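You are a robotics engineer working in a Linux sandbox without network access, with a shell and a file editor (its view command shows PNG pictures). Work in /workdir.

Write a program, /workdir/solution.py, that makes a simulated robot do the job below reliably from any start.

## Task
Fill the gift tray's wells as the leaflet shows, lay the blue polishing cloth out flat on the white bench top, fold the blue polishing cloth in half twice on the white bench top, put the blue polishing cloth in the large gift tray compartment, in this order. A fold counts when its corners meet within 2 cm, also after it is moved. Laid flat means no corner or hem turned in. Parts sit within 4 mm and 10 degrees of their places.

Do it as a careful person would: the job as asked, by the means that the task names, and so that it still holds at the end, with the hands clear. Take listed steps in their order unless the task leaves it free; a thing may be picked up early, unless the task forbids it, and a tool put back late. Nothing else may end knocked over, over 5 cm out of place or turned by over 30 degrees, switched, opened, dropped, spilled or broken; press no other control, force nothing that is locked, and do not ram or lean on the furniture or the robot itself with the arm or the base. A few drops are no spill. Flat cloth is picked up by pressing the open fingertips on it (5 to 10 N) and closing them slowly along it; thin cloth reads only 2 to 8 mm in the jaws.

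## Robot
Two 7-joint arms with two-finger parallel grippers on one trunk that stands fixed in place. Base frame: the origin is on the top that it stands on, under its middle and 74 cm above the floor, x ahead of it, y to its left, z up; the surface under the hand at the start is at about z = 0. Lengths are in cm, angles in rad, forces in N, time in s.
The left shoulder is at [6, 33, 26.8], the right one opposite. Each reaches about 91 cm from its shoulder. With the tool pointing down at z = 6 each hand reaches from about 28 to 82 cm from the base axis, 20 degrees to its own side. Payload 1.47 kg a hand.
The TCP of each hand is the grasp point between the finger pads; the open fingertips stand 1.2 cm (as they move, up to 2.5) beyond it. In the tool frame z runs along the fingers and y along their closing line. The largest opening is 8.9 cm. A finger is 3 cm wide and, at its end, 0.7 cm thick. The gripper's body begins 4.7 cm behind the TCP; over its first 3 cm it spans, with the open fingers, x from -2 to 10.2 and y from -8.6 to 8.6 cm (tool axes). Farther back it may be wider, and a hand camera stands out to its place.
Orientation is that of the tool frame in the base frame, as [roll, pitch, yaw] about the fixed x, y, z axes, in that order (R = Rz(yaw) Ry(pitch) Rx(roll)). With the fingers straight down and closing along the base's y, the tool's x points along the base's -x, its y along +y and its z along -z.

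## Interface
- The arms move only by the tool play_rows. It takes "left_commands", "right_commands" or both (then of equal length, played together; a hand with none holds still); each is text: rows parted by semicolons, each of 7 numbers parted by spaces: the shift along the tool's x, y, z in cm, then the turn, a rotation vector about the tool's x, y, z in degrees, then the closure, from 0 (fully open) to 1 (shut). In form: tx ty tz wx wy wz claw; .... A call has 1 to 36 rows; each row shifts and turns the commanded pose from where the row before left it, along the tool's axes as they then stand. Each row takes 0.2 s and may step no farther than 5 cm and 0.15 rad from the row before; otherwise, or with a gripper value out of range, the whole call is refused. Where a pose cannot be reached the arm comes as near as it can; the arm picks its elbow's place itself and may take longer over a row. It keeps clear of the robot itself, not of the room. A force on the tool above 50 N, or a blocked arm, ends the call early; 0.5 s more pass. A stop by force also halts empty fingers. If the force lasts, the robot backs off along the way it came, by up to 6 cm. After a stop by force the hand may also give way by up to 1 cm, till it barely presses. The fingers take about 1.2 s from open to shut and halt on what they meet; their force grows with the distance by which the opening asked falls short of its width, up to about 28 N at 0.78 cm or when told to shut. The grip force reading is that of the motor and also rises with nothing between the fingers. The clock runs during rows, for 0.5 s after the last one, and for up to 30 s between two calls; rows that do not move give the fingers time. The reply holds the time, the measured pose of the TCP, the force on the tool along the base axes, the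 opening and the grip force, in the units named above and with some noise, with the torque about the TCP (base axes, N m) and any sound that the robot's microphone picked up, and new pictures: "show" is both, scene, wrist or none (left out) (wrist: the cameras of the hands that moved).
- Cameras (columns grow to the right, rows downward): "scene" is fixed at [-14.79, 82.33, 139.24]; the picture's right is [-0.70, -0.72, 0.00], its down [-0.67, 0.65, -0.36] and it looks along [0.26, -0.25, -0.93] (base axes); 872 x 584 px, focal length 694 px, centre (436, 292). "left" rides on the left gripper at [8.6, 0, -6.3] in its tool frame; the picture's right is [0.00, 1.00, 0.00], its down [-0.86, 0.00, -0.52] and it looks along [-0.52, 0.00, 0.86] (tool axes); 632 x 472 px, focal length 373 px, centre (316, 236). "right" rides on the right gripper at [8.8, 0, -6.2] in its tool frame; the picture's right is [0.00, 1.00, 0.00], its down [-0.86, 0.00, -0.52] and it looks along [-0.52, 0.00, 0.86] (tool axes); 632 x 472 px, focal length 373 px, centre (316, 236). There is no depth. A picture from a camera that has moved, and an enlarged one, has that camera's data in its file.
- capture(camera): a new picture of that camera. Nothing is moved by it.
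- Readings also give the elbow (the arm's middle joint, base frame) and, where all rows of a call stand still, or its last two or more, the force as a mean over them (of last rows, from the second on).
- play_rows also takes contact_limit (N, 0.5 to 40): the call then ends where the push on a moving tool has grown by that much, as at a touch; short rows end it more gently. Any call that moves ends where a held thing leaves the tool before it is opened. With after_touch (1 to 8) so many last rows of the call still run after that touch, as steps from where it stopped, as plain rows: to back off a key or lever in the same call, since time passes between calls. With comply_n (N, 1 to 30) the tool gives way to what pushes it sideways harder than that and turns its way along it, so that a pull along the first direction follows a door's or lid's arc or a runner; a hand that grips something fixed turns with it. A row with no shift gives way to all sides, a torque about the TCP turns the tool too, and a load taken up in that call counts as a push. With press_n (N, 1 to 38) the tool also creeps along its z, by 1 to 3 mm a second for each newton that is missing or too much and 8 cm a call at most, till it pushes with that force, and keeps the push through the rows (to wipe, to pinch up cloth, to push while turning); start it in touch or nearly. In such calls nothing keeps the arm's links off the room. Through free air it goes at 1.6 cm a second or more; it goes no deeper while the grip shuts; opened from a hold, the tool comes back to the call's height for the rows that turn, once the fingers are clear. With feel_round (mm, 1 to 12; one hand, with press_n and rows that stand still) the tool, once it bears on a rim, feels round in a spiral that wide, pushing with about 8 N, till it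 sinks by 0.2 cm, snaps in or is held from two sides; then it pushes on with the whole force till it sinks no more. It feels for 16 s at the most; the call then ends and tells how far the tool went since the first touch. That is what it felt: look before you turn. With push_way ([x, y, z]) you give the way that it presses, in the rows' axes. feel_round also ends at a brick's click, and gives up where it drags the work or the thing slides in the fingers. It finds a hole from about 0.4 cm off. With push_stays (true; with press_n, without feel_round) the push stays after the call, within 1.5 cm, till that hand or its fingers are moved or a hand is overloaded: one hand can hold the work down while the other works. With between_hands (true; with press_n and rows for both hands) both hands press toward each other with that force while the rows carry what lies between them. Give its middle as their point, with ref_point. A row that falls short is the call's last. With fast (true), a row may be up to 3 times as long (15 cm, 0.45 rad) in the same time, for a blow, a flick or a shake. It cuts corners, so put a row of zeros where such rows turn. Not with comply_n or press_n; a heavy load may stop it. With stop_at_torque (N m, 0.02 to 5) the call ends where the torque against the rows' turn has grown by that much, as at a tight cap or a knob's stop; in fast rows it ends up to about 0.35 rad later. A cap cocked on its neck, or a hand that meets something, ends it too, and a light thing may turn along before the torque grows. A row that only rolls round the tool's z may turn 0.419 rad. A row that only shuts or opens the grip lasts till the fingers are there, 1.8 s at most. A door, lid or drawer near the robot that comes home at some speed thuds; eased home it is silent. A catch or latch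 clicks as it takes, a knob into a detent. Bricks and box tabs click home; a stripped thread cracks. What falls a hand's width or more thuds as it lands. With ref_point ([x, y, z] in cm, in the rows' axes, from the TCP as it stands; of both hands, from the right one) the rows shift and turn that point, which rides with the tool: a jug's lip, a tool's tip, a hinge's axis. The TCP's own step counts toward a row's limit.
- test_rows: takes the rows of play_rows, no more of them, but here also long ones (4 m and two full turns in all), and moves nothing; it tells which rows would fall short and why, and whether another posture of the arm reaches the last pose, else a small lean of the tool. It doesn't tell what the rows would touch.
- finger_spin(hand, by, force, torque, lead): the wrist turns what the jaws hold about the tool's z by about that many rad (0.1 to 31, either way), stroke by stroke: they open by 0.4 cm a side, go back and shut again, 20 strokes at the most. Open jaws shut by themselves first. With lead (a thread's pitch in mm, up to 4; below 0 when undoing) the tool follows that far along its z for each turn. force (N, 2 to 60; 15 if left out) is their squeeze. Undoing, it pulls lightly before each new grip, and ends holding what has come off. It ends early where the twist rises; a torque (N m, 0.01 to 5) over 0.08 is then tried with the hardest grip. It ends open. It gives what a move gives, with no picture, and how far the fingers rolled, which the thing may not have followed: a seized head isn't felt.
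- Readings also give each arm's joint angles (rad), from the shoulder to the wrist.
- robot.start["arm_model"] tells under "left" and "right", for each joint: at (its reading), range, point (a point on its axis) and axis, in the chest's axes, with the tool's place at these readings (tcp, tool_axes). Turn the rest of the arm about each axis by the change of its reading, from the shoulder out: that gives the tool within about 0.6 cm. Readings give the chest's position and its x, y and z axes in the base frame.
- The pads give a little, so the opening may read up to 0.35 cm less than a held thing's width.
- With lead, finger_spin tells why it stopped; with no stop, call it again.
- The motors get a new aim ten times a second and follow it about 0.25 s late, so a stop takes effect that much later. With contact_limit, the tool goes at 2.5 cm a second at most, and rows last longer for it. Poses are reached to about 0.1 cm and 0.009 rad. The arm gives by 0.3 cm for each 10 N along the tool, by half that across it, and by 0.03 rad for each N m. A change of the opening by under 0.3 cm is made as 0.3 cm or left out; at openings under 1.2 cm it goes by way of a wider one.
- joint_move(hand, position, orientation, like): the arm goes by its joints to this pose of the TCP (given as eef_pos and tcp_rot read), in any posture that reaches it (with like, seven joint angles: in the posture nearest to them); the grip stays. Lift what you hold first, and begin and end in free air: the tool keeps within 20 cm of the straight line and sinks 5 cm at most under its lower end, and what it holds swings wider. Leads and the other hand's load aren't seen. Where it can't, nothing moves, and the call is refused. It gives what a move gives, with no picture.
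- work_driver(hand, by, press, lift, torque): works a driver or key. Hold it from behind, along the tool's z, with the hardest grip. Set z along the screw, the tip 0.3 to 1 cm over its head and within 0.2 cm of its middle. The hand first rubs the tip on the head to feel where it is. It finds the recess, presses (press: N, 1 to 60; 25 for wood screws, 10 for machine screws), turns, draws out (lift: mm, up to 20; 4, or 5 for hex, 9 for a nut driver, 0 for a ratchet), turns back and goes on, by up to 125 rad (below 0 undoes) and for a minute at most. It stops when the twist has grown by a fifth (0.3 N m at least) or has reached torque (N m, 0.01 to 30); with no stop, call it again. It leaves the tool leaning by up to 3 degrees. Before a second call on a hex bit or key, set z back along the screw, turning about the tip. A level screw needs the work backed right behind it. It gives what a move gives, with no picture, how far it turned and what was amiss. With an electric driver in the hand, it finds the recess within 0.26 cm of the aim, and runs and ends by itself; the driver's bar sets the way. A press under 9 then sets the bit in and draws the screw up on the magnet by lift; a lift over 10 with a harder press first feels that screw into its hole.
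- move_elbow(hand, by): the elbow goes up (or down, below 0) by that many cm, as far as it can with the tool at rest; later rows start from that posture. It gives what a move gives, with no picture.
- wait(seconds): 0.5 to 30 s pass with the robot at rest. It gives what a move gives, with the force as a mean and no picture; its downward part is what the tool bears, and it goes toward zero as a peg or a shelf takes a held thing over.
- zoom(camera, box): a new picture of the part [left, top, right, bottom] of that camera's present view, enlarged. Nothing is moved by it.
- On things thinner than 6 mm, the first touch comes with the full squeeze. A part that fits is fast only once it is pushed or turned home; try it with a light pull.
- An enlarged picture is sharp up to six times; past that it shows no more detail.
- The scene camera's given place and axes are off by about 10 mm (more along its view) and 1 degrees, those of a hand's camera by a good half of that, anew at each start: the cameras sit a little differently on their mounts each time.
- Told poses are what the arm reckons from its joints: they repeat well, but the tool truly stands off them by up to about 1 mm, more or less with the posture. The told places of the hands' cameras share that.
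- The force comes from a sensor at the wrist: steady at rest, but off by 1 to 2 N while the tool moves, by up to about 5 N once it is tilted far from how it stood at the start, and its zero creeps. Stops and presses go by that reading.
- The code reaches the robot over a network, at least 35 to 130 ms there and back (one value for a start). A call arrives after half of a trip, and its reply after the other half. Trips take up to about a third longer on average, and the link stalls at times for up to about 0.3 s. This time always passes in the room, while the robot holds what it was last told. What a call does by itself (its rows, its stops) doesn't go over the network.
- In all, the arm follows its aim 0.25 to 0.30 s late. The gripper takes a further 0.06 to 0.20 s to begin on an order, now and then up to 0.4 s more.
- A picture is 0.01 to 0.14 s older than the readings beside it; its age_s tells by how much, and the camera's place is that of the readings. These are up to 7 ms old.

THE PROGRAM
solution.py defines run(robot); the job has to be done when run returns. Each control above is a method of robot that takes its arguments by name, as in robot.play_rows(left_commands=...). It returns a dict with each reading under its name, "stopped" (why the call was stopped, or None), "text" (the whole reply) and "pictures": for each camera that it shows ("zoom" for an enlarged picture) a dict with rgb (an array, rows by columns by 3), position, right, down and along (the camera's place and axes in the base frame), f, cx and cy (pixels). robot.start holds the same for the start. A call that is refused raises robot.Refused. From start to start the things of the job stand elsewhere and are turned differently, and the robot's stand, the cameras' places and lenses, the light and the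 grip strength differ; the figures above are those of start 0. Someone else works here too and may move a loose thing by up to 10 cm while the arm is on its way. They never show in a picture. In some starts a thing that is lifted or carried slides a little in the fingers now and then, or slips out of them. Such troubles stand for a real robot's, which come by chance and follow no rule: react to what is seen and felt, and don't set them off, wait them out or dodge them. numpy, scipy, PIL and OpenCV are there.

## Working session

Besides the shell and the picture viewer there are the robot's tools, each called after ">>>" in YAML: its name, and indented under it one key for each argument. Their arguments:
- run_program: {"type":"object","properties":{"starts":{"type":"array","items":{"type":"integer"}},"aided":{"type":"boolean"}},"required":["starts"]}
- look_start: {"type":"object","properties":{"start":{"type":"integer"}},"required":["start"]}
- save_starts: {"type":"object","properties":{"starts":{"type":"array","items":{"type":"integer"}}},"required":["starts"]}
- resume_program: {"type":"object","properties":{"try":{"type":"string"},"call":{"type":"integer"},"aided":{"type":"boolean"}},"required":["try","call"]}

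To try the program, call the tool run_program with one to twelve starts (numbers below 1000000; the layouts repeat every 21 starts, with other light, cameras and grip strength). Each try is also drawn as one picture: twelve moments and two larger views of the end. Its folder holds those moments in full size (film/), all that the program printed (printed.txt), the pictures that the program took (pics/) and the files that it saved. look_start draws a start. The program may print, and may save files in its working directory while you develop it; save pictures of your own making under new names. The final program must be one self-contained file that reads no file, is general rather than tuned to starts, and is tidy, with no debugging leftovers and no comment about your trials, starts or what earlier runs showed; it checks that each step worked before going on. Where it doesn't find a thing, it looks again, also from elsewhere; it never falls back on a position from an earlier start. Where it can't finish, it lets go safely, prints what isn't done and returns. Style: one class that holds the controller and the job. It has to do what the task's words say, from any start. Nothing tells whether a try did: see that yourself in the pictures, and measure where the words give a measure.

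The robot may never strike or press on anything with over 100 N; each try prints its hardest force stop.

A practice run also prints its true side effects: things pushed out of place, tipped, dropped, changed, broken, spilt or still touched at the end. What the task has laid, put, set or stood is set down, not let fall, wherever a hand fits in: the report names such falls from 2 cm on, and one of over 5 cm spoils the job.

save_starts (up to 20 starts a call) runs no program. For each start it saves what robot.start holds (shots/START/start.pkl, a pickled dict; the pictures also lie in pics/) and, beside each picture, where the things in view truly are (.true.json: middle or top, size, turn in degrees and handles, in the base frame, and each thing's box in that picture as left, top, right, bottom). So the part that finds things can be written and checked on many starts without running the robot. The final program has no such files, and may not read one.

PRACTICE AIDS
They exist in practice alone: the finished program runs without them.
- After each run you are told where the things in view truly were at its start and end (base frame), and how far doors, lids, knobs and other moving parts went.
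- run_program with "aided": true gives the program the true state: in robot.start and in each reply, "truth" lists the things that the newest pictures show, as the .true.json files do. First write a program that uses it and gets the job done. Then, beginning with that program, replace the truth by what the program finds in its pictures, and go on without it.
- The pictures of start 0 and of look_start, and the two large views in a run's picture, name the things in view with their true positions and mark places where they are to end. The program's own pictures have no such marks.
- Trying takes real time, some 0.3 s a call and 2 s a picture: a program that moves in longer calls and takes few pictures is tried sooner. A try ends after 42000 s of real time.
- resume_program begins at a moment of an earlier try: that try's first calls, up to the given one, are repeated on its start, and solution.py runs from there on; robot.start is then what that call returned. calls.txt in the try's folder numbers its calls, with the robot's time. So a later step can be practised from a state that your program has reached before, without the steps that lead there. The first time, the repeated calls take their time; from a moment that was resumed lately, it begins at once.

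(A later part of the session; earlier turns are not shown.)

```bash
cd /workdir && cat src/00_head.py src/10_geom.py src/20_vis.py
```

```text
"""Pack a gift set: seat six parts in the tray, then spread, fold and stow the cloth.

Lengths are in cm and angles in degrees. A hand pose is the vector
[x, y, z, yaw, lean_x, lean_y]: yaw is the heading that the hand's camera looks along,
and lean is the way and the angle by which the wrist leans from upright.
"""
from contextlib import contextmanager, suppress
from types import SimpleNamespace

import cv2
import numpy as np
from scipy.optimize import least_squares
from scipy.spatial.transform import Rotation

STEPS = ["filling the wells", "laying the cloth out flat", "folding it twice", "putting it in the large compartment"]

# The robot.
LEFT, RIGHT = "left", "right"
OTHER = {LEFT: RIGHT, RIGHT: LEFT}
SHOULDER = {LEFT: np.array([6.0, 33.0, 26.8]), RIGHT: np.array([6.0, -33.0, 26.8])}
LINKS = np.array([[0, 0, 0], [0, 0, 0], [0, 0, 29.3], [5.25, 0, 0], [-7.75, 0, 34.26], [0, 0, 0], [-7.6, 0, 9.7], [0, 0, 14.98]])
JOINT_SENSE = {LEFT: np.array([-1, 1, -1, 1, -1, 1, -1]), RIGHT: np.ones(7)}
JOINT_RANGE = np.array([[-3.0, -2.0, -3.0, 0.6, -3.0, -1.6, -2.9], [3.0, 2.0, 3.0, 3.15, 3.0, 3.0, 2.9]])
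ARM_SPHERES = [  # link, centre in that link's frame, radius
    [3, 0, -2, 0, 7.5], [3, -7.75, -2, 1.3, 6.0], [3, -7.75, 0, 8.3, 5.2], [3, -7.75, 0, 12, 5.0],
    [4, 0, 0, -19, 5.0], [4, 0, -1, -16, 4.8], [4, 0, -2, -13, 4.8], [4, 0, -3.5, -10, 4.7], [4, 0, -5, -7, 4.6],
    [4, 0, -5, -3.5, 4.6], [4, 0, -5, 0, 4.6], [5, 0, 0, 0, 4.8], [5, -3.8, 0, 0, 4.6],
    [7, 0, 0, -27, 4.4], [7, 0, 0, -23.5, 4.4], [7, 0, 0, -20, 4.4], [7, 0, 0, -16, 4.4],
    [7, 0, -2, -11, 4.0], [7, 0, 2, -11, 4.0], [7, 5.5, 0, -10, 1.5], [7, 8.7, 0, -6.3, 2.3], [7, 10, 0, -8.4, 2.4]]
OPEN = 8.9

# The fixed room: walls and the window sill that overhangs the bench.
BACK_WALL_X, SIDE_WALL_Y, FRONT_EDGE_X = 63.6, 103.0, -4.4
SILL = np.array([[42.0, -200.0, 36.3], [70.0, 29.7, 39.6]])

# The leaflet's dark drawings, as [leftward, up its slope] from the middle of its foot.
LEAFLET_SLOPE = np.array([0.454, 0.0, 0.891])
LEAFLET_DRAWINGS = np.array([[[11.5, 12.9], [4.4, 11.0], [8.5, 1.5], [15.8, 4.0]],
                             [[-6.8, 11.7], [-13.1, 11.7], [-13.1, 1.3], [-6.8, 1.3]],
                             [[14.3, 24.2], [8.7, 22.8], [12.2, 14.6], [17.8, 16.2]]])

# The tray, in its own frame: x points from the large compartment to the wells.
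TRAY_HALF, TRAY_RIM, FOAM_TOP, TRAY_FLOOR = np.array([16.25, 10.0]), 2.2, 1.52, 0.45
COMPARTMENT = np.array([-6.25, 0.0])

# The leaflet's plan in the order of its steps: the part, its well's middle and half its width.
WELLS = [SimpleNamespace(kind=kind, xy=np.array(xy), half=half) for kind, xy, half in [
    ("brooch", (12.7, -6.4), 1.87), ("phial", (12.7, 0.0), 1.37), ("pot", (12.7, 6.4), 2.1),
    ("thimble", (6.6, 0.0), 1.04), ("ring", (6.6, 6.4), 2.1), ("ring", (6.6, -6.4), 2.1)]]

# Each part's size, and the [z, radius] outlines of its coloured piece and of the rest, where that may bound the colour.
PARTS = {kind: SimpleNamespace(width=width, height=height, profile=profile, rest=rest) for kind, width, height, profile, rest in [
    ("brooch", 3.6, 2.5, [[2.38, 1.2], [2.53, 1.11]], None),
    ("phial", 2.6, 5.2, [[0.0, 1.05], [3.2, 1.27]], [[3.82, 0.92], [5.1, 0.95]]),
    ("pot", 4.0, 3.1, [[2.0, 1.87], [2.58, 1.95]], None),
    ("thimble", 2.0, 2.7, [[-0.2, 0.84], [2.3, 0.82]], None),
    ("ring", 4.0, 2.8, [[2.52, 2.01], [2.6, 2.01]], [[0.05, 2.0], [2.6, 2.01]])]}
GRASP_HEIGHT, CARRY_LIFT = 1.2, 4.6

# Where the hands wait and look from, and how far aside they go to look again.
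HOME = {LEFT: np.array([32.0, 58.0, 24.0, -135.0, 0.0, 0.0]), RIGHT: np.array([27.0, -4.0, 26.0, -120.0, 0.0, 0.0])}
PARKED = np.array([30.0, -30.0, 24.0, -150.0, 0.0, 0.0])
SURVEY_POSES = [[22, 70, 32, 0, -22, 0], [32, 52, 34, -90, 0, -18], [20, 83, 34, -90, 0, -18]]
NUDGES = [(0.0, 0.0), (-5.0, -9.0), (6.0, -3.0)]

# The cloth is worked in the lane: the strip of bench, as [x, y, heading], that both hands reach.
CLOTH_SIDE, OVERHANG = 28.7, 3.0
FOLD_GRIPS = [11.5, 9.5]  # how far from the flat cloth's middle the hands pinch it, and where they try next
CORNER_SIDE = 2.3  # how far off its middle, toward its loose corners, the folded cloth is gripped
FLAT_TOLERANCES = np.interp(range(28), [0, 18, 27], [0.65, 0.8, 1.3])  # what a flat corner may lack, in each round of spreading
CLOTH_TRIES = 4
LANE = np.array([34.7, 25.0, -24.0])
SIDE = {LEFT: 1, RIGHT: -1}
LOOKOUTS = {LEFT: [[32, 22, 44, -114, -9, -19], [41, 38, 44, -114, -7, -15], [24, 62, 40, -90, 0, -16], [8, 72, 40, -90, 0, 0]],
            RIGHT: [[29, 23, 28, -90, 0, -10], [29, 12, 26, -255, 0, 0]]}


def unit(v):
    v = np.asarray(v, float)
    return v / np.maximum(np.linalg.norm(v, axis=-1, keepdims=True), 1e-9)


def length(v):
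    return np.linalg.norm(v, axis=-1)


def heading(v):
    v = np.asarray(v, float)
    return np.degrees(np.arctan2(v[..., 1], v[..., 0]))


def toward(angle):
    return np.stack([np.cos(np.radians(angle)), np.sin(np.radians(angle))], -1)


def wrap(angle, period=360.0):
    return (angle + period / 2) % period - period / 2


def turned(points, angle):
    return np.asarray(points, float) @ np.array([toward(angle), toward(angle + 90)])


def pose_at(xy, z, yaw, lean=(0.0, 0.0)):
    return np.array([xy[0], xy[1], z, yaw, lean[0], lean[1]], float)


def raised(pose, z):
    return pose_at(pose, z, pose[3], pose[4:])


def axes_of(poses):
    """The tool's axes (as columns) for one pose or an array of them."""
    poses = np.asarray(poses, float)
    zero = np.zeros_like(poses[..., 0])
    lean = Rotation.from_rotvec(np.stack([-poses[..., 5], poses[..., 4], zero], -1), degrees=True)
    spin = Rotation.from_rotvec(np.stack([zero, zero, poses[..., 3]], -1), degrees=True)
    return (lean * spin).as_matrix() * [-1.0, 1.0, -1.0]


def pose_of(position, axes):
    up = -axes[:, 2]
    lean = unit(up[:2]) * np.degrees(np.arctan2(length(up[:2]), up[2]))
    spin = axes_of(pose_at(position, 0, 0, lean)).T @ axes
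    return pose_at(position, position[2], -heading(spin[:, 0]), lean)


def fingertip(width):
    """How far the fingertips stand beyond the TCP at this opening."""
    return np.sqrt(5.5 ** 2 - (width / 2 - 0.8) ** 2) - 2.94


def tip_pose(xy, z, yaw, lean=(0.0, 0.0), width=0.2):
    """The pose that has the middle of the fingertips at this place."""
    pose = pose_at(xy, z, yaw, lean)
    pose[:3] -= fingertip(width) * axes_of(pose)[:, 2]
    return pose


def shifted(pose, xy=(0.0, 0.0), z=0.0):
    return pose + pose_at(xy, z, 0.0)


def box_distance(points, low, high):
    """Signed distance to an axis-parallel box."""
    beyond = np.maximum(np.asarray(low) - points, points - np.asarray(high))
    return length(np.maximum(beyond, 0)) + np.minimum(beyond.max(-1), 0)


def link_frames(hand, joints):
    """The origin and the axes of each link and, last, of the tool."""
    origin, frame = SHOULDER[hand], np.eye(3)
    origins, frames = [], []
    for index, (offset, angle) in enumerate(zip(LINKS, np.r_[joints * JOINT_SENSE[hand], np.pi])):
        c, s = np.cos(angle), np.sin(angle)
        origin = origin + frame @ offset
        frame = frame @ ([[c, 0, s], [0, 1, 0], [-s, 0, c]] if index in (1, 3, 5) else [[c, -s, 0], [s, c, 0], [0, 0, 1]])
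        origins.append(origin)
        frames.append(frame)
    return np.array(origins), np.array(frames)


def sweep(hand, joints, poses, width, load):
    """Foresee the arm on its way through the poses, turning its joints as little as it can.

    Gives the spheres that cover it at each pose, and how much room its joints have left.
    """
    tip, half = fingertip(width), width / 2
    spheres = ARM_SPHERES + load
    for side in (-1, 1):
        spheres += [[7, x, side * (half + 0.3), tip - 0.5, 0.5] for x in (-1.1, 0, 1.1)]
        spheres += [[7, x, side * (half + 0.5), tip - 2.2, 0.8] for x in (-0.8, 0.8)]
        spheres += [[7, 0, side * (half + 0.9), tip - 4.4, 1.6], [7, 0, side * (half + 2.2), tip - 7, 2.0]]
    spheres = np.array(spheres) * [1, 1, JOINT_SENSE[hand][0], 1, 1]
    link = spheres[:, 0].astype(int)
    joints = np.array(joints)
    origins, frames = link_frames(hand, joints)
    centres, room = [], []
    for pose, axes in zip(poses, axes_of(poses)):
        for _ in range(4):
            hinges = frames[range(7), :, [2, 1, 2, 1, 2, 1, 2]] * JOINT_SENSE[hand][:, None]
            jacobian = np.c_[np.cross(hinges, origins[7] - origins[:7]), 20 * hinges].T
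            error = np.r_[pose[:3] - origins[7], 10 * np.cross(frames[7].T, axes.T).sum(0)]
            joints += jacobian.T @ np.linalg.solve(jacobian @ jacobian.T + 0.5 * np.eye(6), error)
            origins, frames = link_frames(hand, joints)
            short = length(pose[:3] - origins[7])
            if short < 0.2:
                break
        centres.append(origins[link] + np.einsum("nij,nj->ni", frames[link], spheres[:, 1:4]))
        room.append(-short if short > 0.5 else 12 * min(*(joints - JOINT_RANGE[0]), *(JOINT_RANGE[1] - joints)))
    return SimpleNamespace(centres=np.array(centres), radii=spheres[:, 4], room=np.array(room), joints=joints)


def lean_to_reach(xy):
    """How the left wrist has to lean outward for the fingers to reach a place near the arm's own foot."""
    out = xy - SHOULDER[LEFT][:2]
    return np.interp(length(out), [13, 24], [28, 0]) * unit(out)


def in_lane(along, across=0.0):
    return LANE[:2] + turned([along, across], LANE[2])


def contrast(a, b):
    """How far one colour channel outweighs another, damped in the dark."""
    return (a - b) / np.maximum(a + b + 8, 40)


def camera_of(view, mount):
    """A hand camera's origin, axes and focal length, set right by how it sits on its mount."""
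    axes = view.axes @ Rotation.from_rotvec(mount[3:6], degrees=True).as_matrix()
    return view.origin + view.axes @ mount[:3], axes, view.focal * (1 + mount[6] / 100)


def to_pixels(view, points):
    origin, axes, focal = camera_of(view, view.mount)
    local = (points - origin) @ axes
    return view.centre + focal * local[..., :2] / np.maximum(local[..., 2:], 0.1)


def to_level(view, pixels, z, mount=None):
    """Where the pixels' rays pass the height z, or each of several heights."""
    origin, axes, focal = camera_of(view, view.mount if mount is None else mount)
    rays = np.c_[(pixels - view.centre) / focal, np.ones(len(pixels))] @ axes.T
    slopes = rays[:, :2] / np.minimum(rays[:, 2:], -0.05)
    return origin[:2] + np.multiply.outer(z - origin[2], slopes)


def sample(view, image, points):
    """The image's values at a two-dimensional array of points; 0 out of view."""
    pixels = to_pixels(view, points).astype(np.float32) - 0.5
    return cv2.remap(image.astype(np.float32), np.clip(pixels, -9, 9999), None, cv2.INTER_LINEAR)


def under(image, pixels):
    return image[pixels[..., 1].astype(int), pixels[..., 0].astype(int)]


def at_height(xy, z):
    return np.concatenate([xy, np.broadcast_to(z, np.shape(xy)[:-1])[..., None]], -1)


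def resampled(polygon, count):
    """Evenly spaced points round a closed polygon."""
    ring = np.vstack([polygon, polygon[:1]])
    along = np.r_[0, np.cumsum(length(np.diff(ring, axis=0)))]
    marks = np.linspace(0, along[-1], count, endpoint=False)
    return np.stack([np.interp(marks, along, coordinate) for coordinate in ring.T], -1)


def outlines(view, strength, level, convex=False):
    """The outline, in pixels, of each patch that is stronger than the level and wholly in view."""
    fine = np.uint8(cv2.resize(strength, None, fx=3, fy=3) > level)
    for contour in cv2.findContours(fine, cv2.RETR_LIST, cv2.CHAIN_APPROX_NONE)[0]:
        inside = contour.min() > 3 and (contour < np.array(fine.shape[::-1]) - 4).all()
        if inside and cv2.contourArea(contour, oriented=True) < -400:
            yield (resampled((cv2.convexHull(contour) if convex else contour)[:, 0], 48) + 0.5) / 3


def area(points):
    return cv2.contourArea(np.float32(points))


def robust_fit(errors, guess):
    """Least squares that stray points can't pull aside."""
    change = np.zeros(len(guess))
    for scale in (0.5, 0.08):
        fit = least_squares(lambda x: errors(guess + x), change, loss="cauchy", f_scale=scale, max_nfev=40)
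        change = fit.x
    return SimpleNamespace(x=guess + change, fun=fit.fun)


def grid(low, high, step):
    return np.stack(np.meshgrid(*map(np.arange, low, high + step / 2, step)), -1).reshape(-1, len(step))


def best_match(images, points, weights, low, high):
    """The [x, y, heading] at which a thing's weighted points best suit the views' images, and how well."""
    def rated(poses):
        flat = poses[:, None, :2] + points[:, :1] * toward(poses[:, 2:]) + points[:, 1:2] * toward(poses[:, 2:] + 90)
        seen = np.zeros((len(poses), *weights.shape))
        for view, image in images:
            seen += sample(view, image, at_height(flat, points[:, 2]))
        return np.clip(seen, -1, 1).reshape(len(poses), -1) @ weights.ravel() / abs(weights).sum()

    step = np.array([2.5, 2.5, 10.0])
    poses = grid(low, high, step)
    for kept in (20, 10, 3, 3):
        step = step / 2
        poses = (poses[np.argsort(-rated(poses))[:kept], None] + grid(-2 * step, 2 * step, step)).reshape(-1, 3)
    scores = rated(poses)
    return poses[scores > scores.max() - 1e-3].mean(0), scores.max()


def border(corners, shift):
    """Points along a polygon's sides, shifted outward."""
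    ends = np.roll(corners, 1, 0)
    normals = unit(turned(ends - corners, 90))
    normals *= np.sign(((corners - corners.mean(0)) * normals).sum(1))[:, None]
    return (np.linspace(corners, ends, 8)[1:-1] + shift * normals).reshape(-1, 2)


def darkness(view):
    return np.where(view.light < 0.33, 1.0, -1.0) * view.clear


def find_leaflet(views):
    shifts = (-2.2, -0.7, 0.7, 2.2)
    face = np.vstack([border(drawing, shift) for shift in shifts for drawing in LEAFLET_DRAWINGS])
    points = face[:, :1] * [0, 1, 0] + face[:, 1:] * LEAFLET_SLOPE
    weights = np.repeat(-np.sign(shifts), len(points) // len(shifts))
    pose, score = best_match([(view, darkness(view)) for view in views], points, weights, [28, 30, -30], [56, 95, 30])
    return pose if score > 0.5 else None


def find_tray(views):
    """Roughly where the tray is: a dark oblong on the white top, red at the compartment's end."""
    shifts = (-2.5, -0.8, 1.2, 3.0)
    flat = np.vstack([border(TRAY_HALF * [[1, 1], [1, -1], [-1, -1], [-1, 1]], shift) for shift in shifts])
    dark = np.repeat(-np.sign(shifts), len(flat) // len(shifts))
    weights = np.c_[dark, (dark > 0) * np.sign(3.0 - flat[:, 0]) / 2]
    images = [(view, np.dstack([darkness(view), np.sign(view.red - 0.15) * view.clear])) for view in views]
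    pose, score = best_match(images, at_height(flat, FOAM_TOP), weights, [8, 40, -90], [45, 95, 90])
    return pose if score > 0.5 else None


def well_sightings(views, tray, wells):
    """Pair the red floors that the views show with the wells of a tray that lies about there."""
    sightings = []
    for view in views:
        for pixels in outlines(view, view.red, 0.11):
            inside = (pixels + pixels.mean(0)) / 2
            if np.median(under(view.red, inside)) > 0.42 or np.median(under(view.yellow, inside)) > 0.08:
                continue
            light = under(view.light * view.clear, pixels)
            local = turned(to_level(view, pixels, 1.0) - tray[:2], -tray[2])
            for well in wells:
                if length(local.mean(0) - well.xy) < 2.8 and 1.3 < area(local) / well.half ** 2 < 4.2:
                    sightings.append((view, well, pixels[light > 0.55 * np.percentile(light, 85)]))
    return sightings


def well_errors(sightings, tray, mount=None):
    """How far each sighted outline lies from its well's rim or, where that hides nothing, its foot."""
    errors = []
    for view, well, pixels in sightings:
        local = turned(to_level(view, pixels, np.array([TRAY_FLOOR, FOAM_TOP]), mount) - tray[:2], -tray[2]) - well.xy
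        errors.append((abs(local).max(-1) if well.kind == "brooch" else length(local)).max(0) - well.half)
    return np.concatenate(errors)


def part_colour(view, kind):
    """How strongly each pixel has this part's colour, and the strength at which the part begins."""
    if kind in ("brooch", "pot"):
        return view.red - np.maximum(view.yellow, -3 * view.yellow), 0.26
    if kind == "phial":
        return np.minimum(view.blue, 4 * (view.red - view.yellow) + 0.12), 0.14
    return np.minimum(view.yellow, 4 * view.red + 0.15), 0.18


def part_errors(view, part, pixels, xy, floor):
    """How far an outline lies from that of an upright part.

    Its foot, where the colour fades, counts less; over the dark tray the colour bleeds outward.
    """
    bleed = (floor > 0) * 1.7 * length(view.origin - [*xy, 2.0]) / view.focal

    def distance(profile):
        levels = np.linspace(*profile, 12)
        gaps = length(to_level(view, pixels, floor + levels[:, 0]) - xy) - levels[:, 1:]
        return gaps.min(0), levels[gaps.argmin(0), 0]

    errors, z = distance(np.add(part.profile, [0, bleed]))
    errors = errors * np.where((z < 1.0) & (errors < 0), 0.3, 1.0)
    if part.rest:
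        rest = distance(part.rest)[0]
        errors = np.where((abs(rest) < abs(errors)) & (abs(errors) > 0.3), rest, errors)
    return errors


def stands_out(view, kind, pixels):
    """Whether a patch is more than a shade within cloth or lining of a like colour."""
    halo = np.clip(1.35 * pixels - 0.35 * pixels.mean(0), 0, 2 * view.centre - 1)
    return np.median(under({"brooch": view.red, "phial": view.blue}.get(kind, view.yellow), halo)) < 0.13


def brooch_heading(view, xy, floor):
    """The heading at which all four sides of a square meet edges of the brooch's top."""
    angles = np.arange(0.0, 360.0, 0.5)
    out, along = toward(angles)[:, None], toward(angles + 90)[:, None] * np.linspace(-1.5, 1.5, 16)[:, None]
    shades = np.array([sample(view, view.light, at_height(xy + radius * out + along, floor + 2.1)).mean(1)
                       for radius in np.arange(1.55, 2.1, 0.04)])
    edges = np.sqrt(abs(shades[2:] - shades[:-2]).max(0))
    return angles[edges.reshape(4, -1).sum(0).argmax()]


def top_view(view, image, middle, half, z, cell=0.2):
    """The image as seen from straight above at the height z, and the place of each of its cells."""
    marks = np.arange(-half, half, cell)
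    places = middle + np.dstack(np.meshgrid(marks, marks))
    return sample(view, image, at_height(places, z)), places


def largest_patch(mask):
    count, labels, stats, _ = cv2.connectedComponentsWithStats(np.uint8(mask))
    return np.uint8(labels == 1 + stats[1:, cv2.CC_STAT_AREA].argmax()) if count > 1 else np.uint8(mask)


def heap_cylinders(view, mask, height):
    """Upright cylinders that cover a heap of cloth, which rises from its edges."""
    above, places = top_view(view, mask, view.origin[:2], 45, 1.0, 0.5)
    heap = largest_patch(cv2.morphologyEx(np.uint8(above > 0.5), cv2.MORPH_OPEN, np.ones((3, 3))))
    depth = 0.5 * cv2.distanceTransform(heap, cv2.DIST_L2, 3)[::4, ::4]
    if (depth > 0).sum() < 12:
        return []
    return [[*xy, 1.2, height * min(1.0, 0.1 + inward / 5)] for xy, inward in zip(places[::4, ::4][depth > 0], depth[depth > 0])]


def cloth_cells(view):
    """Cell by cell of the bench: 1 where the view shows blue, -1 where it shows none, else 0."""
    return top_view(view, np.sign(view.blue - 0.15) * view.clear, [30.0, 42.0], 54, 0.3, 0.12)


def shape_of(mask, places):
    """A patch of cloth as it lies: its outline, its area and points all over it."""
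    contour = max(cv2.findContours(mask, cv2.RETR_EXTERNAL, cv2.CHAIN_APPROX_NONE)[0], key=len)
    outline, points = under(places, contour[:, 0]), places[mask > 0]
    return SimpleNamespace(outline=outline, points=points, middle=points.mean(0), area=area(outline))


def tip_of(cloth, reach):
    """The outline's point of greatest reach, and the heading from there into the cloth."""
    xy = cloth.outline[reach.argmax()]
    return SimpleNamespace(xy=xy, inward=heading(cloth.points[length(cloth.points - xy) < 5.0].mean(0) - xy))


def corners_of(cloth, about=LANE[2]):
    """The cloth's four outermost tips: far left, far right, near right, near left."""
    turn = about + wrap(cv2.minAreaRect(np.float32(cloth.outline))[2] - about, 90)
    return [tip_of(cloth, cloth.outline @ toward(turn + angle)) for angle in (45, -45, -135, 135)]


def frame_of(cloth, about=LANE[2]):
    """The quadrilateral along the cloth's four sides, and how far the outline strays from it."""
    tips, lines = np.array([tip.xy for tip in corners_of(cloth, about)]), []
    for a, b in zip(tips, np.roll(tips, -1, 0)):
        side = cloth.outline[length(cloth.outline - np.linspace(a, b, 25)[3:-3, None]).argmin(1)]
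        dx, dy, x, y = cv2.fitLine(np.float32(side), cv2.DIST_L1, 0, 0.01, 0.01).ravel()
        lines.append([dy, -dx, dx * y - dy * x])
    meetings = np.cross(lines, np.roll(lines, 1, 0))
    corners = meetings[:, :2] / (meetings[:, 2:] + 1e-9)
    gaps = length(cloth.outline - np.vstack([corners, resampled(corners, 200)])[:, None])
    return SimpleNamespace(corners=corners, middle=corners.mean(0), sides=length(corners - np.roll(corners, -1, 0)),
                           heading=heading([1, 1, -1, -1] @ corners), skew=np.ptp(length(corners[:2] - corners[2:])),
                           stray=max(gaps.min(0).max(), gaps.min(1).max()))


def hem_flaws(cloth, turn):
    """Where the hem that lies this way is turned in, from its narrow end on: the places to reach, and what it lacks."""
    frame = frame_of(cloth)
    way = frame.heading + turn
    along, across = turned(cloth.outline, -way).T
    _, low, high, _ = np.sort(frame.corners @ toward(way + 90))
    stations = np.linspace(low + 2.2, high - 2.2, 5)
    ends = along[np.argsort(abs(across - stations[:, None]))[:, :16]]
    lacks, edges = CLOTH_SIDE - np.ptp(ends, axis=1), turned(np.c_[ends.max(1), stations], way)
    lacks *= lacks.min() + ends.max() - ends.max(1) > lacks / 2
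    flaws = [SimpleNamespace(xy=edge + lack * toward(way), inward=way + 180, lack=lack) for lack, edge in zip(lacks, edges) if lack > 1.0]
    return flaws[::1 if lacks[0] < lacks[-1] else -1]


def corner_flaw(cloth, way, most=np.inf):
    """The place that the corner pointing this way should reach, and what it lacks: the blunter it is, the wider its end."""
    along, across = turned(cloth.points, -way).T
    end = along > along.max() - 2.0
    lack = min(end.mean() * cloth.area / 4 - 1, most)
    return SimpleNamespace(xy=turned([along.max() + lack, across[end].mean()], way), inward=way + 180, lack=lack)
```

```bash
cd /workdir && cat src/30_core.py src/40_look.py
```

```text
class GiftPacker:
    """The two-arm controller and the job. A step that can't go on raises RuntimeError."""

    def __init__(self, robot):
        self.robot = robot
        self.now = dict(robot.start)
        self.opening = {hand: self.now[hand + "_width"] for hand in SHOULDER}
        self.mount = {hand: np.zeros(7) for hand in SHOULDER}
        self.load = {hand: [] for hand in SHOULDER}
        self.white = {}
        self.tray = None
        self.leaflet = None
        self.clutter = {}
        self.loose = []
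        self.filled = set()
        self.done = 0
        self.tolerances = iter(FLAT_TOLERANCES)
        self.fold_grips = list(FOLD_GRIPS)
        self.random = np.random.default_rng(0)

    # ------------------------------------------------------------------ motion

    def pose(self, hand):
        """The measured pose, its yaw counted the way the last joint is wound."""
        axes = Rotation.from_euler("xyz", self.now[hand + "_tcp_rot"]).as_matrix()
        pose = pose_of(self.now[hand + "_eef_pos"], axes)
        spin = np.degrees(self.now[hand + "_joint angles"][6]) * (1 if hand == LEFT else -1)
        near = heading(pose[:2] - SHOULDER[hand][:2]) - 180 + spin
        pose[3] = near + wrap(pose[3] - near)
        return pose

    def width(self, hand):
        return self.now[hand + "_width"]

    def twist(self, hand):
        """How far the upper arm is twisted, in rad."""
        return abs(self.now[hand + "_joint angles"][2])

    @staticmethod
    def unwound(hand, pose):
        """The same pose with the yaw that lies within the last joint's range."""
        middle = heading(pose[:2] - SHOULDER[hand][:2]) - 180
        return pose_at(pose, pose[2], middle + wrap(pose[3] - middle), pose[4:])

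    @staticmethod
    def steps(waypoints, step=4.0, turn=7.5):
        """Poses along straight legs, the first left out. A waypoint may hold a pose per hand."""
        poses = []
        for a, b in zip(waypoints, waypoints[1:]):
            change = np.asarray(b) - a
            count = max(1, np.ceil(length(change[..., :3]).max() / step), np.ceil(length(change[..., 3:]).max() / turn))
            poses.extend(np.linspace(a, b, int(count) + 1)[1:])
        return np.array(poses)

    def room_distance(self, points):
        """Distance from points to the furniture, the robot's columns and the things on the bench."""
        flat = points[..., :2]
        gaps = [BACK_WALL_X - points[..., 0], SIDE_WALL_Y - points[..., 1], box_distance(points, *SILL) - 0.5,
                length(flat) - 4.5]
        girth = np.interp(points[..., 2], [2, 4, 7, 15], [6.8, 5.8, 5.8, 7.3])
        gaps += [np.maximum(length(flat - shoulder[:2]) - girth, points[..., 2] - 30) for shoulder in SHOULDER.values()]
        if self.leaflet is not None:
            local = turned(flat - self.leaflet[:2], -self.leaflet[2])
            face = 0.454 * points[..., 2] - 0.891 * local[..., 0]
            beyond = np.stack([face, abs(local[..., 1]) - 21.0, points[..., 2] - 26.5], -1)
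            gaps.append(box_distance(beyond, -1e3, 0) - 0.3)
        return np.min(gaps, 0)

    def clutter_distance(self, points, ignore=()):
        """Distance from points to the tray and to the loose things, each a set of upright cylinders."""
        gaps = [np.full(points.shape[:-1], 99.0)]
        if self.tray is not None and "tray" not in ignore:
            local = np.dstack([turned(points[..., :2] - self.tray[:2], -self.tray[2]), points[..., 2]])
            gaps.append(box_distance(local, [*-TRAY_HALF, -9], [*TRAY_HALF, TRAY_RIM]))
        upright = [(part.kind, part.xy, part.floor) for part in self.loose if "parts" not in ignore]
        upright += [(WELLS[index].kind, self.on_tray(WELLS[index].xy), TRAY_FLOOR) for index in self.filled]
        cylinders = [[*xy, PARTS[kind].width * (0.62 if kind == "brooch" else 0.5), floor + PARTS[kind].height]
                     for kind, xy, floor in upright]
        cylinders += [row for name, rows in self.clutter.items() if name not in ignore for row in rows]
        if cylinders:
            x, y, radius, height = np.transpose(cylinders)
            low = points[..., 2] < height.max() + 8
            near = points[low][:, None]
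            distance = np.maximum(length(near[..., :2] - np.c_[x, y]) - radius, near[..., 2] - height)
            gaps[0][low] = distance.min(1)
        return np.min(gaps, 0)

    def on_tray(self, local):
        return self.tray[:2] + turned(local, self.tray[2])

    def margins(self, paths, width=None, ignore=()):
        """The room that the arms have at each pose of their paths; below zero it can't be taken."""
        arms = {hand: sweep(hand, self.now[hand + "_joint angles"], paths.get(hand, [self.pose(hand)]),
                            width if width and hand in paths else self.width(hand), self.load[hand]) for hand in SHOULDER}
        left, right = arms.values()
        apart = length(left.centres[:, :, None] - right.centres[:, None]) - left.radii[:, None] - right.radii
        gaps = [apart.min((1, 2))]
        for arm in map(arms.get, paths):
            distance = np.minimum(self.room_distance(arm.centres), self.clutter_distance(arm.centres, ignore))
            sill = (box_distance(arm.centres, *SILL) - arm.radii - 0.5).min(1)
            gaps += [arm.room, (distance - arm.radii).min(1), 3 * sill]
        return np.min(gaps, 0)

    def margin(self, ways, width=None, ignore=()):
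        """The least room along each hand's waypoints, not counting the way to the first."""
        waypoints = np.stack(list(ways.values()), 1)
        lead = self.steps([np.array([self.pose(hand) for hand in ways]), waypoints[0]], 8.0, 25.0)
        poses = np.array([*lead, *self.steps(waypoints, 1.5)])
        return self.margins(dict(zip(ways, poses.swapaxes(0, 1))), width, ignore)[len(lead) - 1:].min()

    def play(self, paths, openings=None, **options):
        """Run the hands through equally many poses. Tells whether the rows were stopped."""
        rows = {}
        for hand, poses in paths.items():
            poses = np.vstack([self.pose(hand), poses])
            axes = axes_of(poses)
            shifts = np.einsum("nij,ni->nj", axes[:-1], np.diff(poses[:, :3], axis=0))
            turns = Rotation.from_matrix(axes[:-1].transpose(0, 2, 1) @ axes[1:]).as_rotvec(degrees=True)
            asked = np.broadcast_to(self.opening[hand] if openings is None else openings, len(shifts))
            self.opening[hand] = asked[-1]
            table = np.c_[shifts, turns, np.clip(1 - asked / OPEN, 0, 1)]
            rows[hand + "_commands"] = [" ".join(f"{value:.4f}" for value in row) for row in table]
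        for first in range(0, len(shifts), 36):
            commands = {key: ";".join(lines[first:first + 36]) for key, lines in rows.items()}
            self.now.update(self.robot.play_rows(**commands, **options))
            if self.now["stopped"]:
                return True
        return False

    def follow(self, paths, openings=None):
        """Play paths that should meet nothing, and check that the hands arrived. Cloth may drop off open fingers."""
        while self.play(paths, openings):
            if "left the tool" not in self.now["stopped"] or any(self.load[hand] or self.opening[hand] == 0 for hand in paths):
                raise RuntimeError(self.now["stopped"])
            passed = sum(length(np.array(poses) - self.pose(hand)) for hand, poses in paths.items()).argmin()
            paths = {hand: poses[passed:] for hand, poses in paths.items()}
        for hand, poses in paths.items():
            if length(self.pose(hand)[:3] - poses[-1][:3]) > 1.5:
                raise RuntimeError(f"the {hand} hand fell short of its goal")

    def move(self, hand, *waypoints, step=3.0, opening=None):
        self.follow({hand: self.steps([self.pose(hand), *waypoints], step)}, opening)

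    def grip(self, hand, opening, rows=1, **options):
        openings = np.linspace(self.opening[hand], opening, rows + 1)[1:]
        self.play({hand: np.tile(self.pose(hand), (rows, 1))}, openings, **options)

    def rest(self, seconds=0.5):
        self.now.update(self.robot.wait(seconds=seconds))

    def route(self, hand, goal, width, ignore=()):
        """Waypoints through free air: the plainest way if it is clear, else one bent until it is."""
        start, base = self.pose(hand), SHOULDER[hand][:2]

        def rated(vias):
            margins = self.margins({hand: self.steps([start, start, *vias, goal], 1.5)}, width, ignore)
            ramp = 0.12 * np.arange(len(margins)) - 0.4
            wanted = np.minimum(1.2, np.minimum(margins[0] + ramp, max(margins[-1], 0.3) + ramp[::-1]))
            return SimpleNamespace(vias=vias, lack=(np.maximum(wanted - margins, 0) ** 2).sum(),
                                   passable=margins.min() > min(-0.3, margins[0] - 0.2, max(margins[-1], -0.7) - 0.1))

        bearing = (heading(start[:2] - base) + heading(goal[:2] - base)) / 2
        hub = base + 29.0 * toward(bearing) if hand == LEFT else [28.0, (start[1] + goal[1]) / 2]
        aside = turned(unit(goal[:2] - start[:2]), 90)
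        plain = [[]] + [[shifted((start + goal) / 2, by * aside)] for by in (5, -5, 10, -10)]
        for z in sorted({max(start[2], goal[2], floor) for floor in (0.0, 10.5, 14.0, 22.0, 30.0)}):
            plain += [[raised(start, z), raised(goal, z)],
                      [raised(start, z), pose_at(hub, z, (start[3] + goal[3]) / 2), raised(goal, z)]]
        plain += [[raised(start, max(start[2], 12)), pose_at(hub, 18, (start[3] + goal[3]) / 2), raised(goal, max(goal[2], 12))]]
        best = None
        for option in map(rated, plain):
            if best is None or option.lack < best.lack:
                best = option
            if best.lack < 0.05:
                break
        for _ in range(400):
            if best.lack < 0.05:
                break
            vias = np.array(best.vias) if len(best.vias) else np.linspace(start, goal, 5)[1:-1]
            vias[self.random.integers(len(vias))] += self.random.normal(0, [2, 2, 2.5, 10, 6, 6]) * self.random.uniform(0.3, 1.5)
            vias[:, 2] = np.maximum(vias[:, 2], min(start[2], goal[2]))
            best = min(best, rated(vias), key=lambda option: option.lack)
        if not best.passable:
            raise RuntimeError(f"no clear way for the {hand} hand")
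        return [*best.vias, goal]

    def travel(self, hand, goal, opening=None, ignore=(), step=4.5):
        way = self.route(hand, goal, self.width(hand) if opening is None else opening, ignore)
        self.move(hand, *way, step=step, opening=opening)

    def go_home(self, hand):
        """Go to the waiting place and there undo the twist that the upper arm has gathered."""
        home = HOME[hand]
        if length(self.pose(hand) - home) > 1.5:
            self.travel(hand, home)
        if self.twist(hand) > 0.2:
            joints = [np.radians(heading(home[:2] - SHOULDER[hand][:2])) * JOINT_SENSE[hand][0], -0.3, 0.0, 2.3, 0.0, 1.1, 0.0]
            self.now.update(self.robot.joint_move(
                hand=hand, position=home[:3].tolist(), orientation=Rotation.from_matrix(axes_of(home)).as_euler("xyz").tolist(),
                like=sweep(hand, joints, np.tile(home, (3, 1)), OPEN, []).joints.tolist()))

    # ------------------------------------------------------------------ seeing

    def view_of(self, hand, picture):
        """A picture's camera, its colour contrasts and the pixels that the fingers leave clear."""
        image = cv2.GaussianBlur(picture["rgb"].astype(np.float32), (0, 0), 0.8)
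        grey = image.min(2)
        white = self.white.setdefault(hand, np.median(image[grey > np.percentile(grey, 60)], 0))
        r, g, b = (image * white.mean() / white).transpose(2, 0, 1)
        view = SimpleNamespace(
            origin=np.array(picture["position"]), axes=np.array([picture[key] for key in ("right", "down", "along")]).T,
            focal=picture["f"], centre=np.array([picture["cx"], picture["cy"]]), mount=self.mount[hand],
            red=contrast(r, g), yellow=contrast(g, b), blue=contrast(b, r), light=g / np.percentile(grey, 85))
        pose, half, tip = self.pose(hand), self.width(hand) / 2, fingertip(self.width(hand))
        fingers = np.zeros(grey.shape, np.uint8)
        for side in (-1, 1):
            box = [[x, side * (half + y), tip - z] for x in (-1.7, 1.7) for y, z in [(-0.3, -0.3), (1.2, -0.3), (-0.3, 7), (3.5, 6)]]
            corners = to_pixels(view, pose[:3] + box @ axes_of(pose).T)
            cv2.fillConvexPoly(fingers, cv2.convexHull(corners.astype(np.int32)), 1)
        view.clear = fingers == 0
        return view

    def look(self, hand):
        self.rest()
        return self.view_of(hand, self.robot.capture(camera=hand)["pictures"][hand])

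    def calibrate(self, views):
        """Find how the left camera sits on its mount, and the tray, from the wells seen from all sides."""
        sightings = well_sightings(views, self.tray, WELLS)
        if len({id(view) for view, _, _ in sightings}) < 4:
            return False
        fit = robust_fit(lambda x: np.r_[well_errors(sightings, x[:3], x[3:]), 0.05 * x[3:]], np.r_[self.tray, np.zeros(7)])
        if np.percentile(abs(fit.fun), 80) > 0.1:
            return False
        self.tray, self.mount[LEFT][:] = fit.x[:3], fit.x[3:]
        return True

    def track_tray(self, view, well):
        """Set the tray's place right by an empty well. Tells whether that was seen about where it should be."""
        sightings = well_sightings([view], self.tray, [well])
        if not sightings:
            return False
        fit = robust_fit(lambda xy: well_errors(sightings, np.r_[xy, self.tray[2]]), self.tray[:2])
        if np.percentile(abs(fit.fun), 80) > 0.1 or length(fit.x - self.tray[:2]) > 1.5:
            return False
        self.tray[:2] = fit.x
        return True

    def floor_at(self, xy):
        """The height that a part at this place stands on."""
        local = turned(xy - self.tray[:2], -self.tray[2])
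        return TRAY_FLOOR if (abs(local) < TRAY_HALF).all() else 0.0

    def in_sight(self, view, xy):
        """Whether this is a place on the bench that neither the leaflet nor the room hides from the view."""
        return xy[0] > FRONT_EDGE_X and self.room_distance(np.linspace([*xy, 2.2], view.origin, 30)).min() > 0.3

    def green_spots(self, view):
        """The places on the bare bench at which a view shows a ring's green band."""
        bands = [to_level(view, pixels, 2.5) for pixels in outlines(view, np.minimum(-view.red, view.yellow), 0.12, convex=True)]
        spots = [band.mean(0) for band in bands if 4 < area(band) < 25]
        return [xy for xy in spots if self.in_sight(view, xy) and self.floor_at(xy) == 0]

    def parts_in(self, view, kinds):
        """The upright parts of these kinds that a view shows, on the bench or the tray."""
        found = []
        for kind in kinds:
            shape = PARTS[kind]
            for pixels in outlines(view, *part_colour(view, kind), convex=kind != "phial"):
                flat = to_level(view, pixels, 2.2)
                xy = flat.mean(0)
                if not (self.in_sight(view, xy) and 0.12 < area(flat) / shape.width ** 2 < 2.0 and stands_out(view, kind, pixels)):
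                    continue
                z = self.floor_at(xy)
                fit = robust_fit(lambda place: part_errors(view, shape, pixels, place, z), xy)
                error = np.percentile(abs(fit.fun), 75)
                if error < 0.13 + 0.001 * length([*xy, 2.2] - view.origin):
                    turn = brooch_heading(view, fit.x, z) if kind == "brooch" else None
                    found.append(SimpleNamespace(kind=kind, xy=fit.x, floor=z, turn=turn))
        return found

    def take_stock(self, view):
        """Note the parts in view as seated or loose. Gives the loose ones."""
        fresh = []
        for part in self.parts_in(view, {well.kind for index, well in enumerate(WELLS) if index not in self.filled}):
            seats = {index for index, well in enumerate(WELLS)
                     if well.kind == part.kind and length(self.on_tray(well.xy) - part.xy) < 0.45}
            self.filled |= seats
            if all(length(self.on_tray(WELLS[index].xy) - part.xy) > 2.0 for index in self.filled):
                fresh.append(part)
        # A glint of gold on a larger part can pass for a thimble.
        larger = [part for part in fresh + self.loose if part.kind != "thimble"]
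        fresh = [part for part in fresh if part.kind != "thimble" or all(length(part.xy - other.xy) > 2.4 for other in larger)]
        self.loose = fresh + [old for old in self.loose if all(length(old.xy - new.xy) > 2.0 for new in fresh)]
        return fresh
```

```bash
cd /workdir && cat src/50_parts.py src/80_job.py
```

```text
    # ------------------------------------------------------------------ filling the wells

    def look_from(self, hand, poses, opening=OPEN):
        """Views from those of the poses that are free."""
        for pose in poses:
            if self.margin({hand: [pose, pose]}) > 0.5:
                self.travel(hand, pose, opening)
                yield self.look(hand)

    def best_way(self, hand, ways, width, ignore=(), costs=0.0, least=-0.3):
        """Of several ways, one that has room and needs little turning of the wrist."""
        margins = np.array([self.margin({hand: way}, width, ignore) for way in ways])
        turns = np.array([abs(way[0][3] - self.pose(hand)[3]) + 10 * length(way[0][4:]) for way in ways])
        best = np.argmax(np.minimum(margins, 1.2) - turns / 800 - costs - 99 * (margins < least))
        if margins[best] < least:
            raise RuntimeError(f"no room for the {hand} hand")
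        return ways[best]

    def survey(self, nudge=(0.0, 0.0), opening=OPEN):
        """Look over the bench, and find the leaflet, the tray and the cloth."""
        poses = [shifted(np.array(pose, float), nudge) for pose in SURVEY_POSES]
        views = list(self.look_from(LEFT, poses, opening))
        leaflet, tray = find_leaflet(views), find_tray(views)
        self.leaflet = self.leaflet if leaflet is None else leaflet
        if tray is not None and (self.tray is None or length((tray - self.tray) * [1, 1, 0.2]) > 1.5):
            self.tray = tray
        if len(self.filled) < len(WELLS):
            self.clutter["cloth"] = max((heap_cylinders(view, view.blue > 0.15, 6.5) for view in views), key=len)
        return views

    def find_bearings(self):
        """Learn where everything stands, and how the left camera sits."""
        self.go_home(RIGHT)
        view = self.look(RIGHT)
        self.clutter["laundry"] = heap_cylinders(view, view.yellow > 0.2, 12.0)
        for nudge in NUDGES:
            views = self.survey(nudge)
            if self.tray is None or self.leaflet is None:
                continue
            wells = self.on_tray([9.6, 0.0])
            sides = [pose_at(wells + 1.5 * toward(yaw), z, yaw) for yaw, z in [(0, 10), (-90, 13), (-250, 13), (-180, 10)]]
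            views += self.look_from(LEFT, sides)
            if self.calibrate(views):
                for view in views:
                    self.take_stock(view)
                return
        raise RuntimeError("the tray and its leaflet weren't found")

    def seek(self, kind):
        """A loose part of this kind; where none is known, look for it anew, from other places each time."""
        fallen = []
        for nudge in [None, *NUDGES, *NUDGES]:
            if fallen:
                self.topple_ring(fallen[0])
                self.go_home(LEFT)
            if nudge is not None:
                views = self.survey(nudge)
                self.loose = []
                for view in views:
                    self.take_stock(view)
                fallen = [xy for view in views if kind == "ring" for xy in self.green_spots(view)]
            for part in self.loose:
                if part.kind == kind:
                    return part
        raise RuntimeError(f"no upright {kind} was found")

    def topple_ring(self, xy):
        """Lay flat a ring that has fallen onto its rim: grip it by its faces, and tilt it past its balance."""
        thickness, stops = PARTS["ring"].height, [(0, 5, 0), (0, 2, 0), (0, 3, 0), (0, 3.2, 1), (0, 2.6, 1), (4.5, 6, 1)]
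        for turn in (0, 90, 30, 120, 60, 150):
            ways = [[tip_pose(xy + out * side, z, yaw, 48 * side if tilted else lean, thickness) for out, z, tilted in stops]
                    for yaw in self.yaws_for(xy, turn)[::2] for side in toward([turn - 90, turn + 90]) for lean in [(0, 0), (-14, 5)]]
            with suppress(RuntimeError):
                above, low, *tilting, away = self.best_way(LEFT, ways, OPEN)
                self.travel(LEFT, above, OPEN)
                self.lower(LEFT, low[2], 3, 0.5)
                self.grip(LEFT, thickness - 0.9, 5)
                if abs(self.width(LEFT) - thickness) < 0.4:
                    self.move(LEFT, *tilting, step=1.0)
                    self.grip(LEFT, thickness + 1.5, 3)
                    return self.move(LEFT, away, step=0.6)
                self.grip(LEFT, OPEN)
                self.move(LEFT, above)

    def yaws_for(self, xy, turn):
        """The yaws at which the left hand can take a round part, or a square one with this heading."""
        yaws = np.arange(0, 360, 15) if turn is None else turn + np.arange(0, 360, 90)
        return [self.unwound(LEFT, pose_at(xy, 0, yaw))[3] for yaw in yaws]

    def way_onto(self, part, opening):
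        """From where the camera sees the part well, down to the grasp; askew only where there is no other room."""
        shape = PARTS[part.kind]

        def way(yaw, beyond, lean, last):
            return [tip_pose(part.xy + ahead * toward(yaw), part.floor + GRASP_HEIGHT + up, yaw, np.multiply(share, lean), shape.width)
                    for ahead, up, share in [(beyond, CARRY_LIFT, 1), (0, CARRY_LIFT, 1), (0, 1.5, max(last, 0.7)), (0, 0, last)]]

        yaws, outward = self.yaws_for(part.xy, part.turn), unit(part.xy - SHOULDER[LEFT][:2])
        square = [way(yaw, beyond, lean, 0) for yaw in yaws
                  for beyond, lean in [(2, (0, 0)), (0, (0, -8)), (0, (-12, 5)), (0, (-25, 5))]]
        if part.turn is not None:
            yaws = yaws + self.yaws_for(part.xy, part.turn - 18) + self.yaws_for(part.xy, part.turn + 18)
        askew = [way(yaw, 0, lean, 0.7) for yaw in yaws for lean in (16 * outward, -16 * outward)]
        costs = np.repeat([0.0, 1.1], [len(square), len(askew)])
        return self.best_way(LEFT, square + askew, opening, ["tray"] * (part.floor > 0), costs)

    def held_place(self, view, hold):
        """How far ahead of the fingers' middle the held part is, by its near edge; None if that isn't seen."""
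        pose, shape, capped = self.pose(LEFT), PARTS[hold.kind], hold.kind == "phial"
        z, radius = (shape.rest if capped else shape.profile)[0]
        ahead = np.arange(-1.0, 1.0, 0.01)
        strip = pose[:2] + turned(np.dstack(np.meshgrid(ahead - radius, np.linspace(-0.2, 0.2, 9))), pose[3])
        colour, level = part_colour(view, hold.kind)
        shade = sample(view, np.clip(colour / level, 0.5, 1.2), at_height(strip, pose[2] - hold.drop + z)).mean(0)
        rise = np.convolve(np.gradient(shade), np.bartlett(21), "same") * (-1 if capped else 1)
        first = np.argmax(rise > 0.6 * rise.max())
        return ahead[rise[:first + 25].argmax()] if rise.max() > 0.15 else None

    def approach(self, kind, opening):
        """Go above a part of this kind and see it from there. Gives the part and the way down, if it is still there."""
        known = self.seek(kind)
        self.loose = [part for part in self.loose if part is not known]
        way = np.array(self.way_onto(known, opening))
        self.travel(LEFT, way[0], opening)
        for part in self.take_stock(self.look(LEFT)):
            turn = wrap(part.turn - known.turn, 90) if part.kind == kind == "brooch" else 0.0
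            if part.kind == kind and length(part.xy - known.xy) < 0.6 and abs(turn) < 6:
                return part, way[1:] + pose_at(part.xy - known.xy, 0, turn)
        return None, None

    def pick_up(self, kind):
        """Grip a part of this kind and lift it. Gives how it is held, or None if that didn't work."""
        width = PARTS[kind].width
        part, way = self.approach(kind, width + 1.5)
        if part is None:
            return None
        self.move(LEFT, way[0])
        if not self.play({LEFT: self.steps(way, 0.5, 4)}, contact_limit=4):
            self.move(LEFT, way[-1])
            self.grip(LEFT, width - 0.9, 3)
            view, pose = self.look(LEFT), self.pose(LEFT)
            hold = SimpleNamespace(kind=kind, drop=pose[2] - part.floor, ahead=(part.xy - pose[:2]) @ toward(pose[3]),
                                   turn=None if part.turn is None else pose[3] - wrap(part.turn - self.tray[2], 90))
            hold.seen = self.held_place(view, hold)
            hold.leeway = 0.38 if part.floor > 0 else 0.2  # gold mirrors the tray's lining, which shifts the edge seen
            hold.square = (length(pose[4:]) < 2 and self.width(LEFT) < width + 0.1
                           and hold.seen is not None and abs(hold.seen - hold.ahead) < 0.6)
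            if self.width(LEFT) > width - 0.5:
                self.loose = [other for other in self.loose if other is not part]
                self.load[LEFT] = [[7, *(width / 2 - 0.5) * toward(angle), hold.drop - 0.5, 0.5] for angle in range(0, 360, 60)]
                if not self.play({LEFT: self.steps(way[::-1], 1.5, 5)}):
                    return hold
        self.load[LEFT] = []
        self.grip(LEFT, width + 1.5)
        self.move(LEFT, way[0], step=1.5)
        return None

    def carry(self, goal):
        """Travel with a part in the left hand. Tells whether it is still there."""
        width = self.width(LEFT)
        stopped = self.play({LEFT: self.steps([self.pose(LEFT), *self.route(LEFT, goal, width)], 3.0)})
        return not stopped and self.width(LEFT) > width - 0.4

    def lower(self, hand, z, force, step=0.2):
        """Go down to the height z. Tells whether the hand touched something on the way."""
        pose = self.pose(hand)
        return self.play({hand: self.steps([pose, raised(pose, z)], step)}, contact_limit=force)

    def let_go(self, hold):
        self.load[LEFT] = []
        self.grip(LEFT, PARTS[hold.kind].width + 0.5)
        self.move(LEFT, raised(self.pose(LEFT), max(self.pose(LEFT)[2], hold.drop + CARRY_LIFT + 0.5)), step=1.5)

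    def set_aside(self, hold):
        """Stand a badly held part in the empty compartment, to take it anew from there."""
        place = self.on_tray(COMPARTMENT + [2.0, 0.0])
        if self.carry(self.unwound(LEFT, pose_at(place, hold.drop + CARRY_LIFT, self.pose(LEFT)[3]))):
            self.lower(LEFT, hold.drop + TRAY_FLOOR - 0.2, 3, 0.3)

    def insert(self, well, hold):
        """Lower the held part into its well, feeling for the opening if it meets the rim."""
        yaw, seat = self.pose(LEFT)[3], hold.drop + TRAY_FLOOR
        if hold.turn is not None:
            yaw += wrap(self.tray[2] - yaw, 90)
        for miss in [(0, 0), *(0.13 * toward(np.array([0, 180, 60, 240, 120, 300])))]:
            over = pose_at(self.on_tray(well.xy) + turned(np.subtract(miss, [hold.ahead, 0]), yaw), hold.drop + FOAM_TOP + 0.4, yaw)
            self.move(LEFT, raised(over, max(over[2], self.pose(LEFT)[2])), over, step=1.2)
            self.move(LEFT, over)
            self.lower(LEFT, seat - 0.3, 2.5, 0.12)
            if self.pose(LEFT)[2] < seat + 0.6:
                if self.pose(LEFT)[2] > seat + 0.15:
                    self.lower(LEFT, seat - 0.1, 5, 0.1)
                return True
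            self.move(LEFT, over)
        self.move(LEFT, raised(over, hold.drop + CARRY_LIFT))
        return False

    def has_slid(self, view, hold):
        place = self.held_place(view, hold)
        return place is None or abs(place - hold.seen) > hold.leeway

    def deliver(self, well, hold):
        """Carry the held part to its well and seat it, or else set it down safely."""
        for _ in range(3 if hold.square else 0):
            xy = self.on_tray(well.xy)
            yaws = self.yaws_for(xy, None if hold.turn is None else self.tray[2])
            ways = [[pose_at(xy + ahead * toward(yaw), hold.drop + up, yaw)
                     for ahead, up in [(2.5, CARRY_LIFT), (0, CARRY_LIFT), (0, TRAY_FLOOR)]] for yaw in yaws]
            twists = 0 if hold.turn is None else abs(wrap(np.array(yaws) - hold.turn))
            lookout = self.best_way(LEFT, ways, self.width(LEFT) + 0.6, ["tray"], twists / 300)[0]
            if not self.carry(lookout):
                break
            view = self.look(LEFT)
            if self.track_tray(view, well):
                if not self.has_slid(view, hold) and self.insert(well, hold):
                    self.let_go(hold)
                    self.move(LEFT, raised(lookout, 11.0))
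                    return
                break
            self.survey(opening=None)
        if self.width(LEFT) > PARTS[hold.kind].width - 0.6:
            self.set_aside(hold)
        self.let_go(hold)

    def fill_wells(self):
        for index, well in enumerate(WELLS):
            for _ in range(8):
                if index in self.filled:
                    break
                self.go_home(LEFT)
                hold = self.pick_up(well.kind)
                if hold:
                    self.deliver(well, hold)
                    self.take_stock(self.look(LEFT))
            if index not in self.filled:
                raise RuntimeError(f"the {well.kind} couldn't be seated")

    # ------------------------------------------------------------------ the job

    def pack_cloth(self):
        """One go at the cloth's three steps, each checked by eye."""
        self.done = 1
        frame = self.spread_cloth()
        self.done = 2
        self.fold_lengthwise(frame)
        self.stand_back()
        near, far = self.slide_to_edge(self.see_folded(1, LANE[2] - 90))
        self.fold_across(near, far)
        frame = self.see_folded(2, 0, far - [5, 0])
        self.done = 3
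        self.survey()
        self.lay_in_tray(self.slide_to_edge(frame)[0])
        frame = self.see_folded(2, self.tray[2], self.on_tray(COMPARTMENT))
        if length(frame.middle - self.on_tray(COMPARTMENT)) > 3.5:
            raise RuntimeError("the cloth doesn't lie within the compartment")
        self.done = 4

    def work(self):
        self.find_bearings()
        self.fill_wells()
        self.go_home(LEFT)
        del self.clutter["cloth"]
        for _ in range(CLOTH_TRIES - 1):
            with suppress(RuntimeError):
                return self.pack_cloth()
        self.pack_cloth()

    def run(self):
        """Do the job; where it can't be finished, let go safely and tell what isn't done."""
        try:
            self.work()
        except Exception as trouble:
            print(f"Stopped, because {trouble}. Not done: {'; '.join(STEPS[self.done:])}.")
            with suppress(RuntimeError, self.robot.Refused):
                self.stand_back()


def run(robot):
    GiftPacker(robot).run()
```

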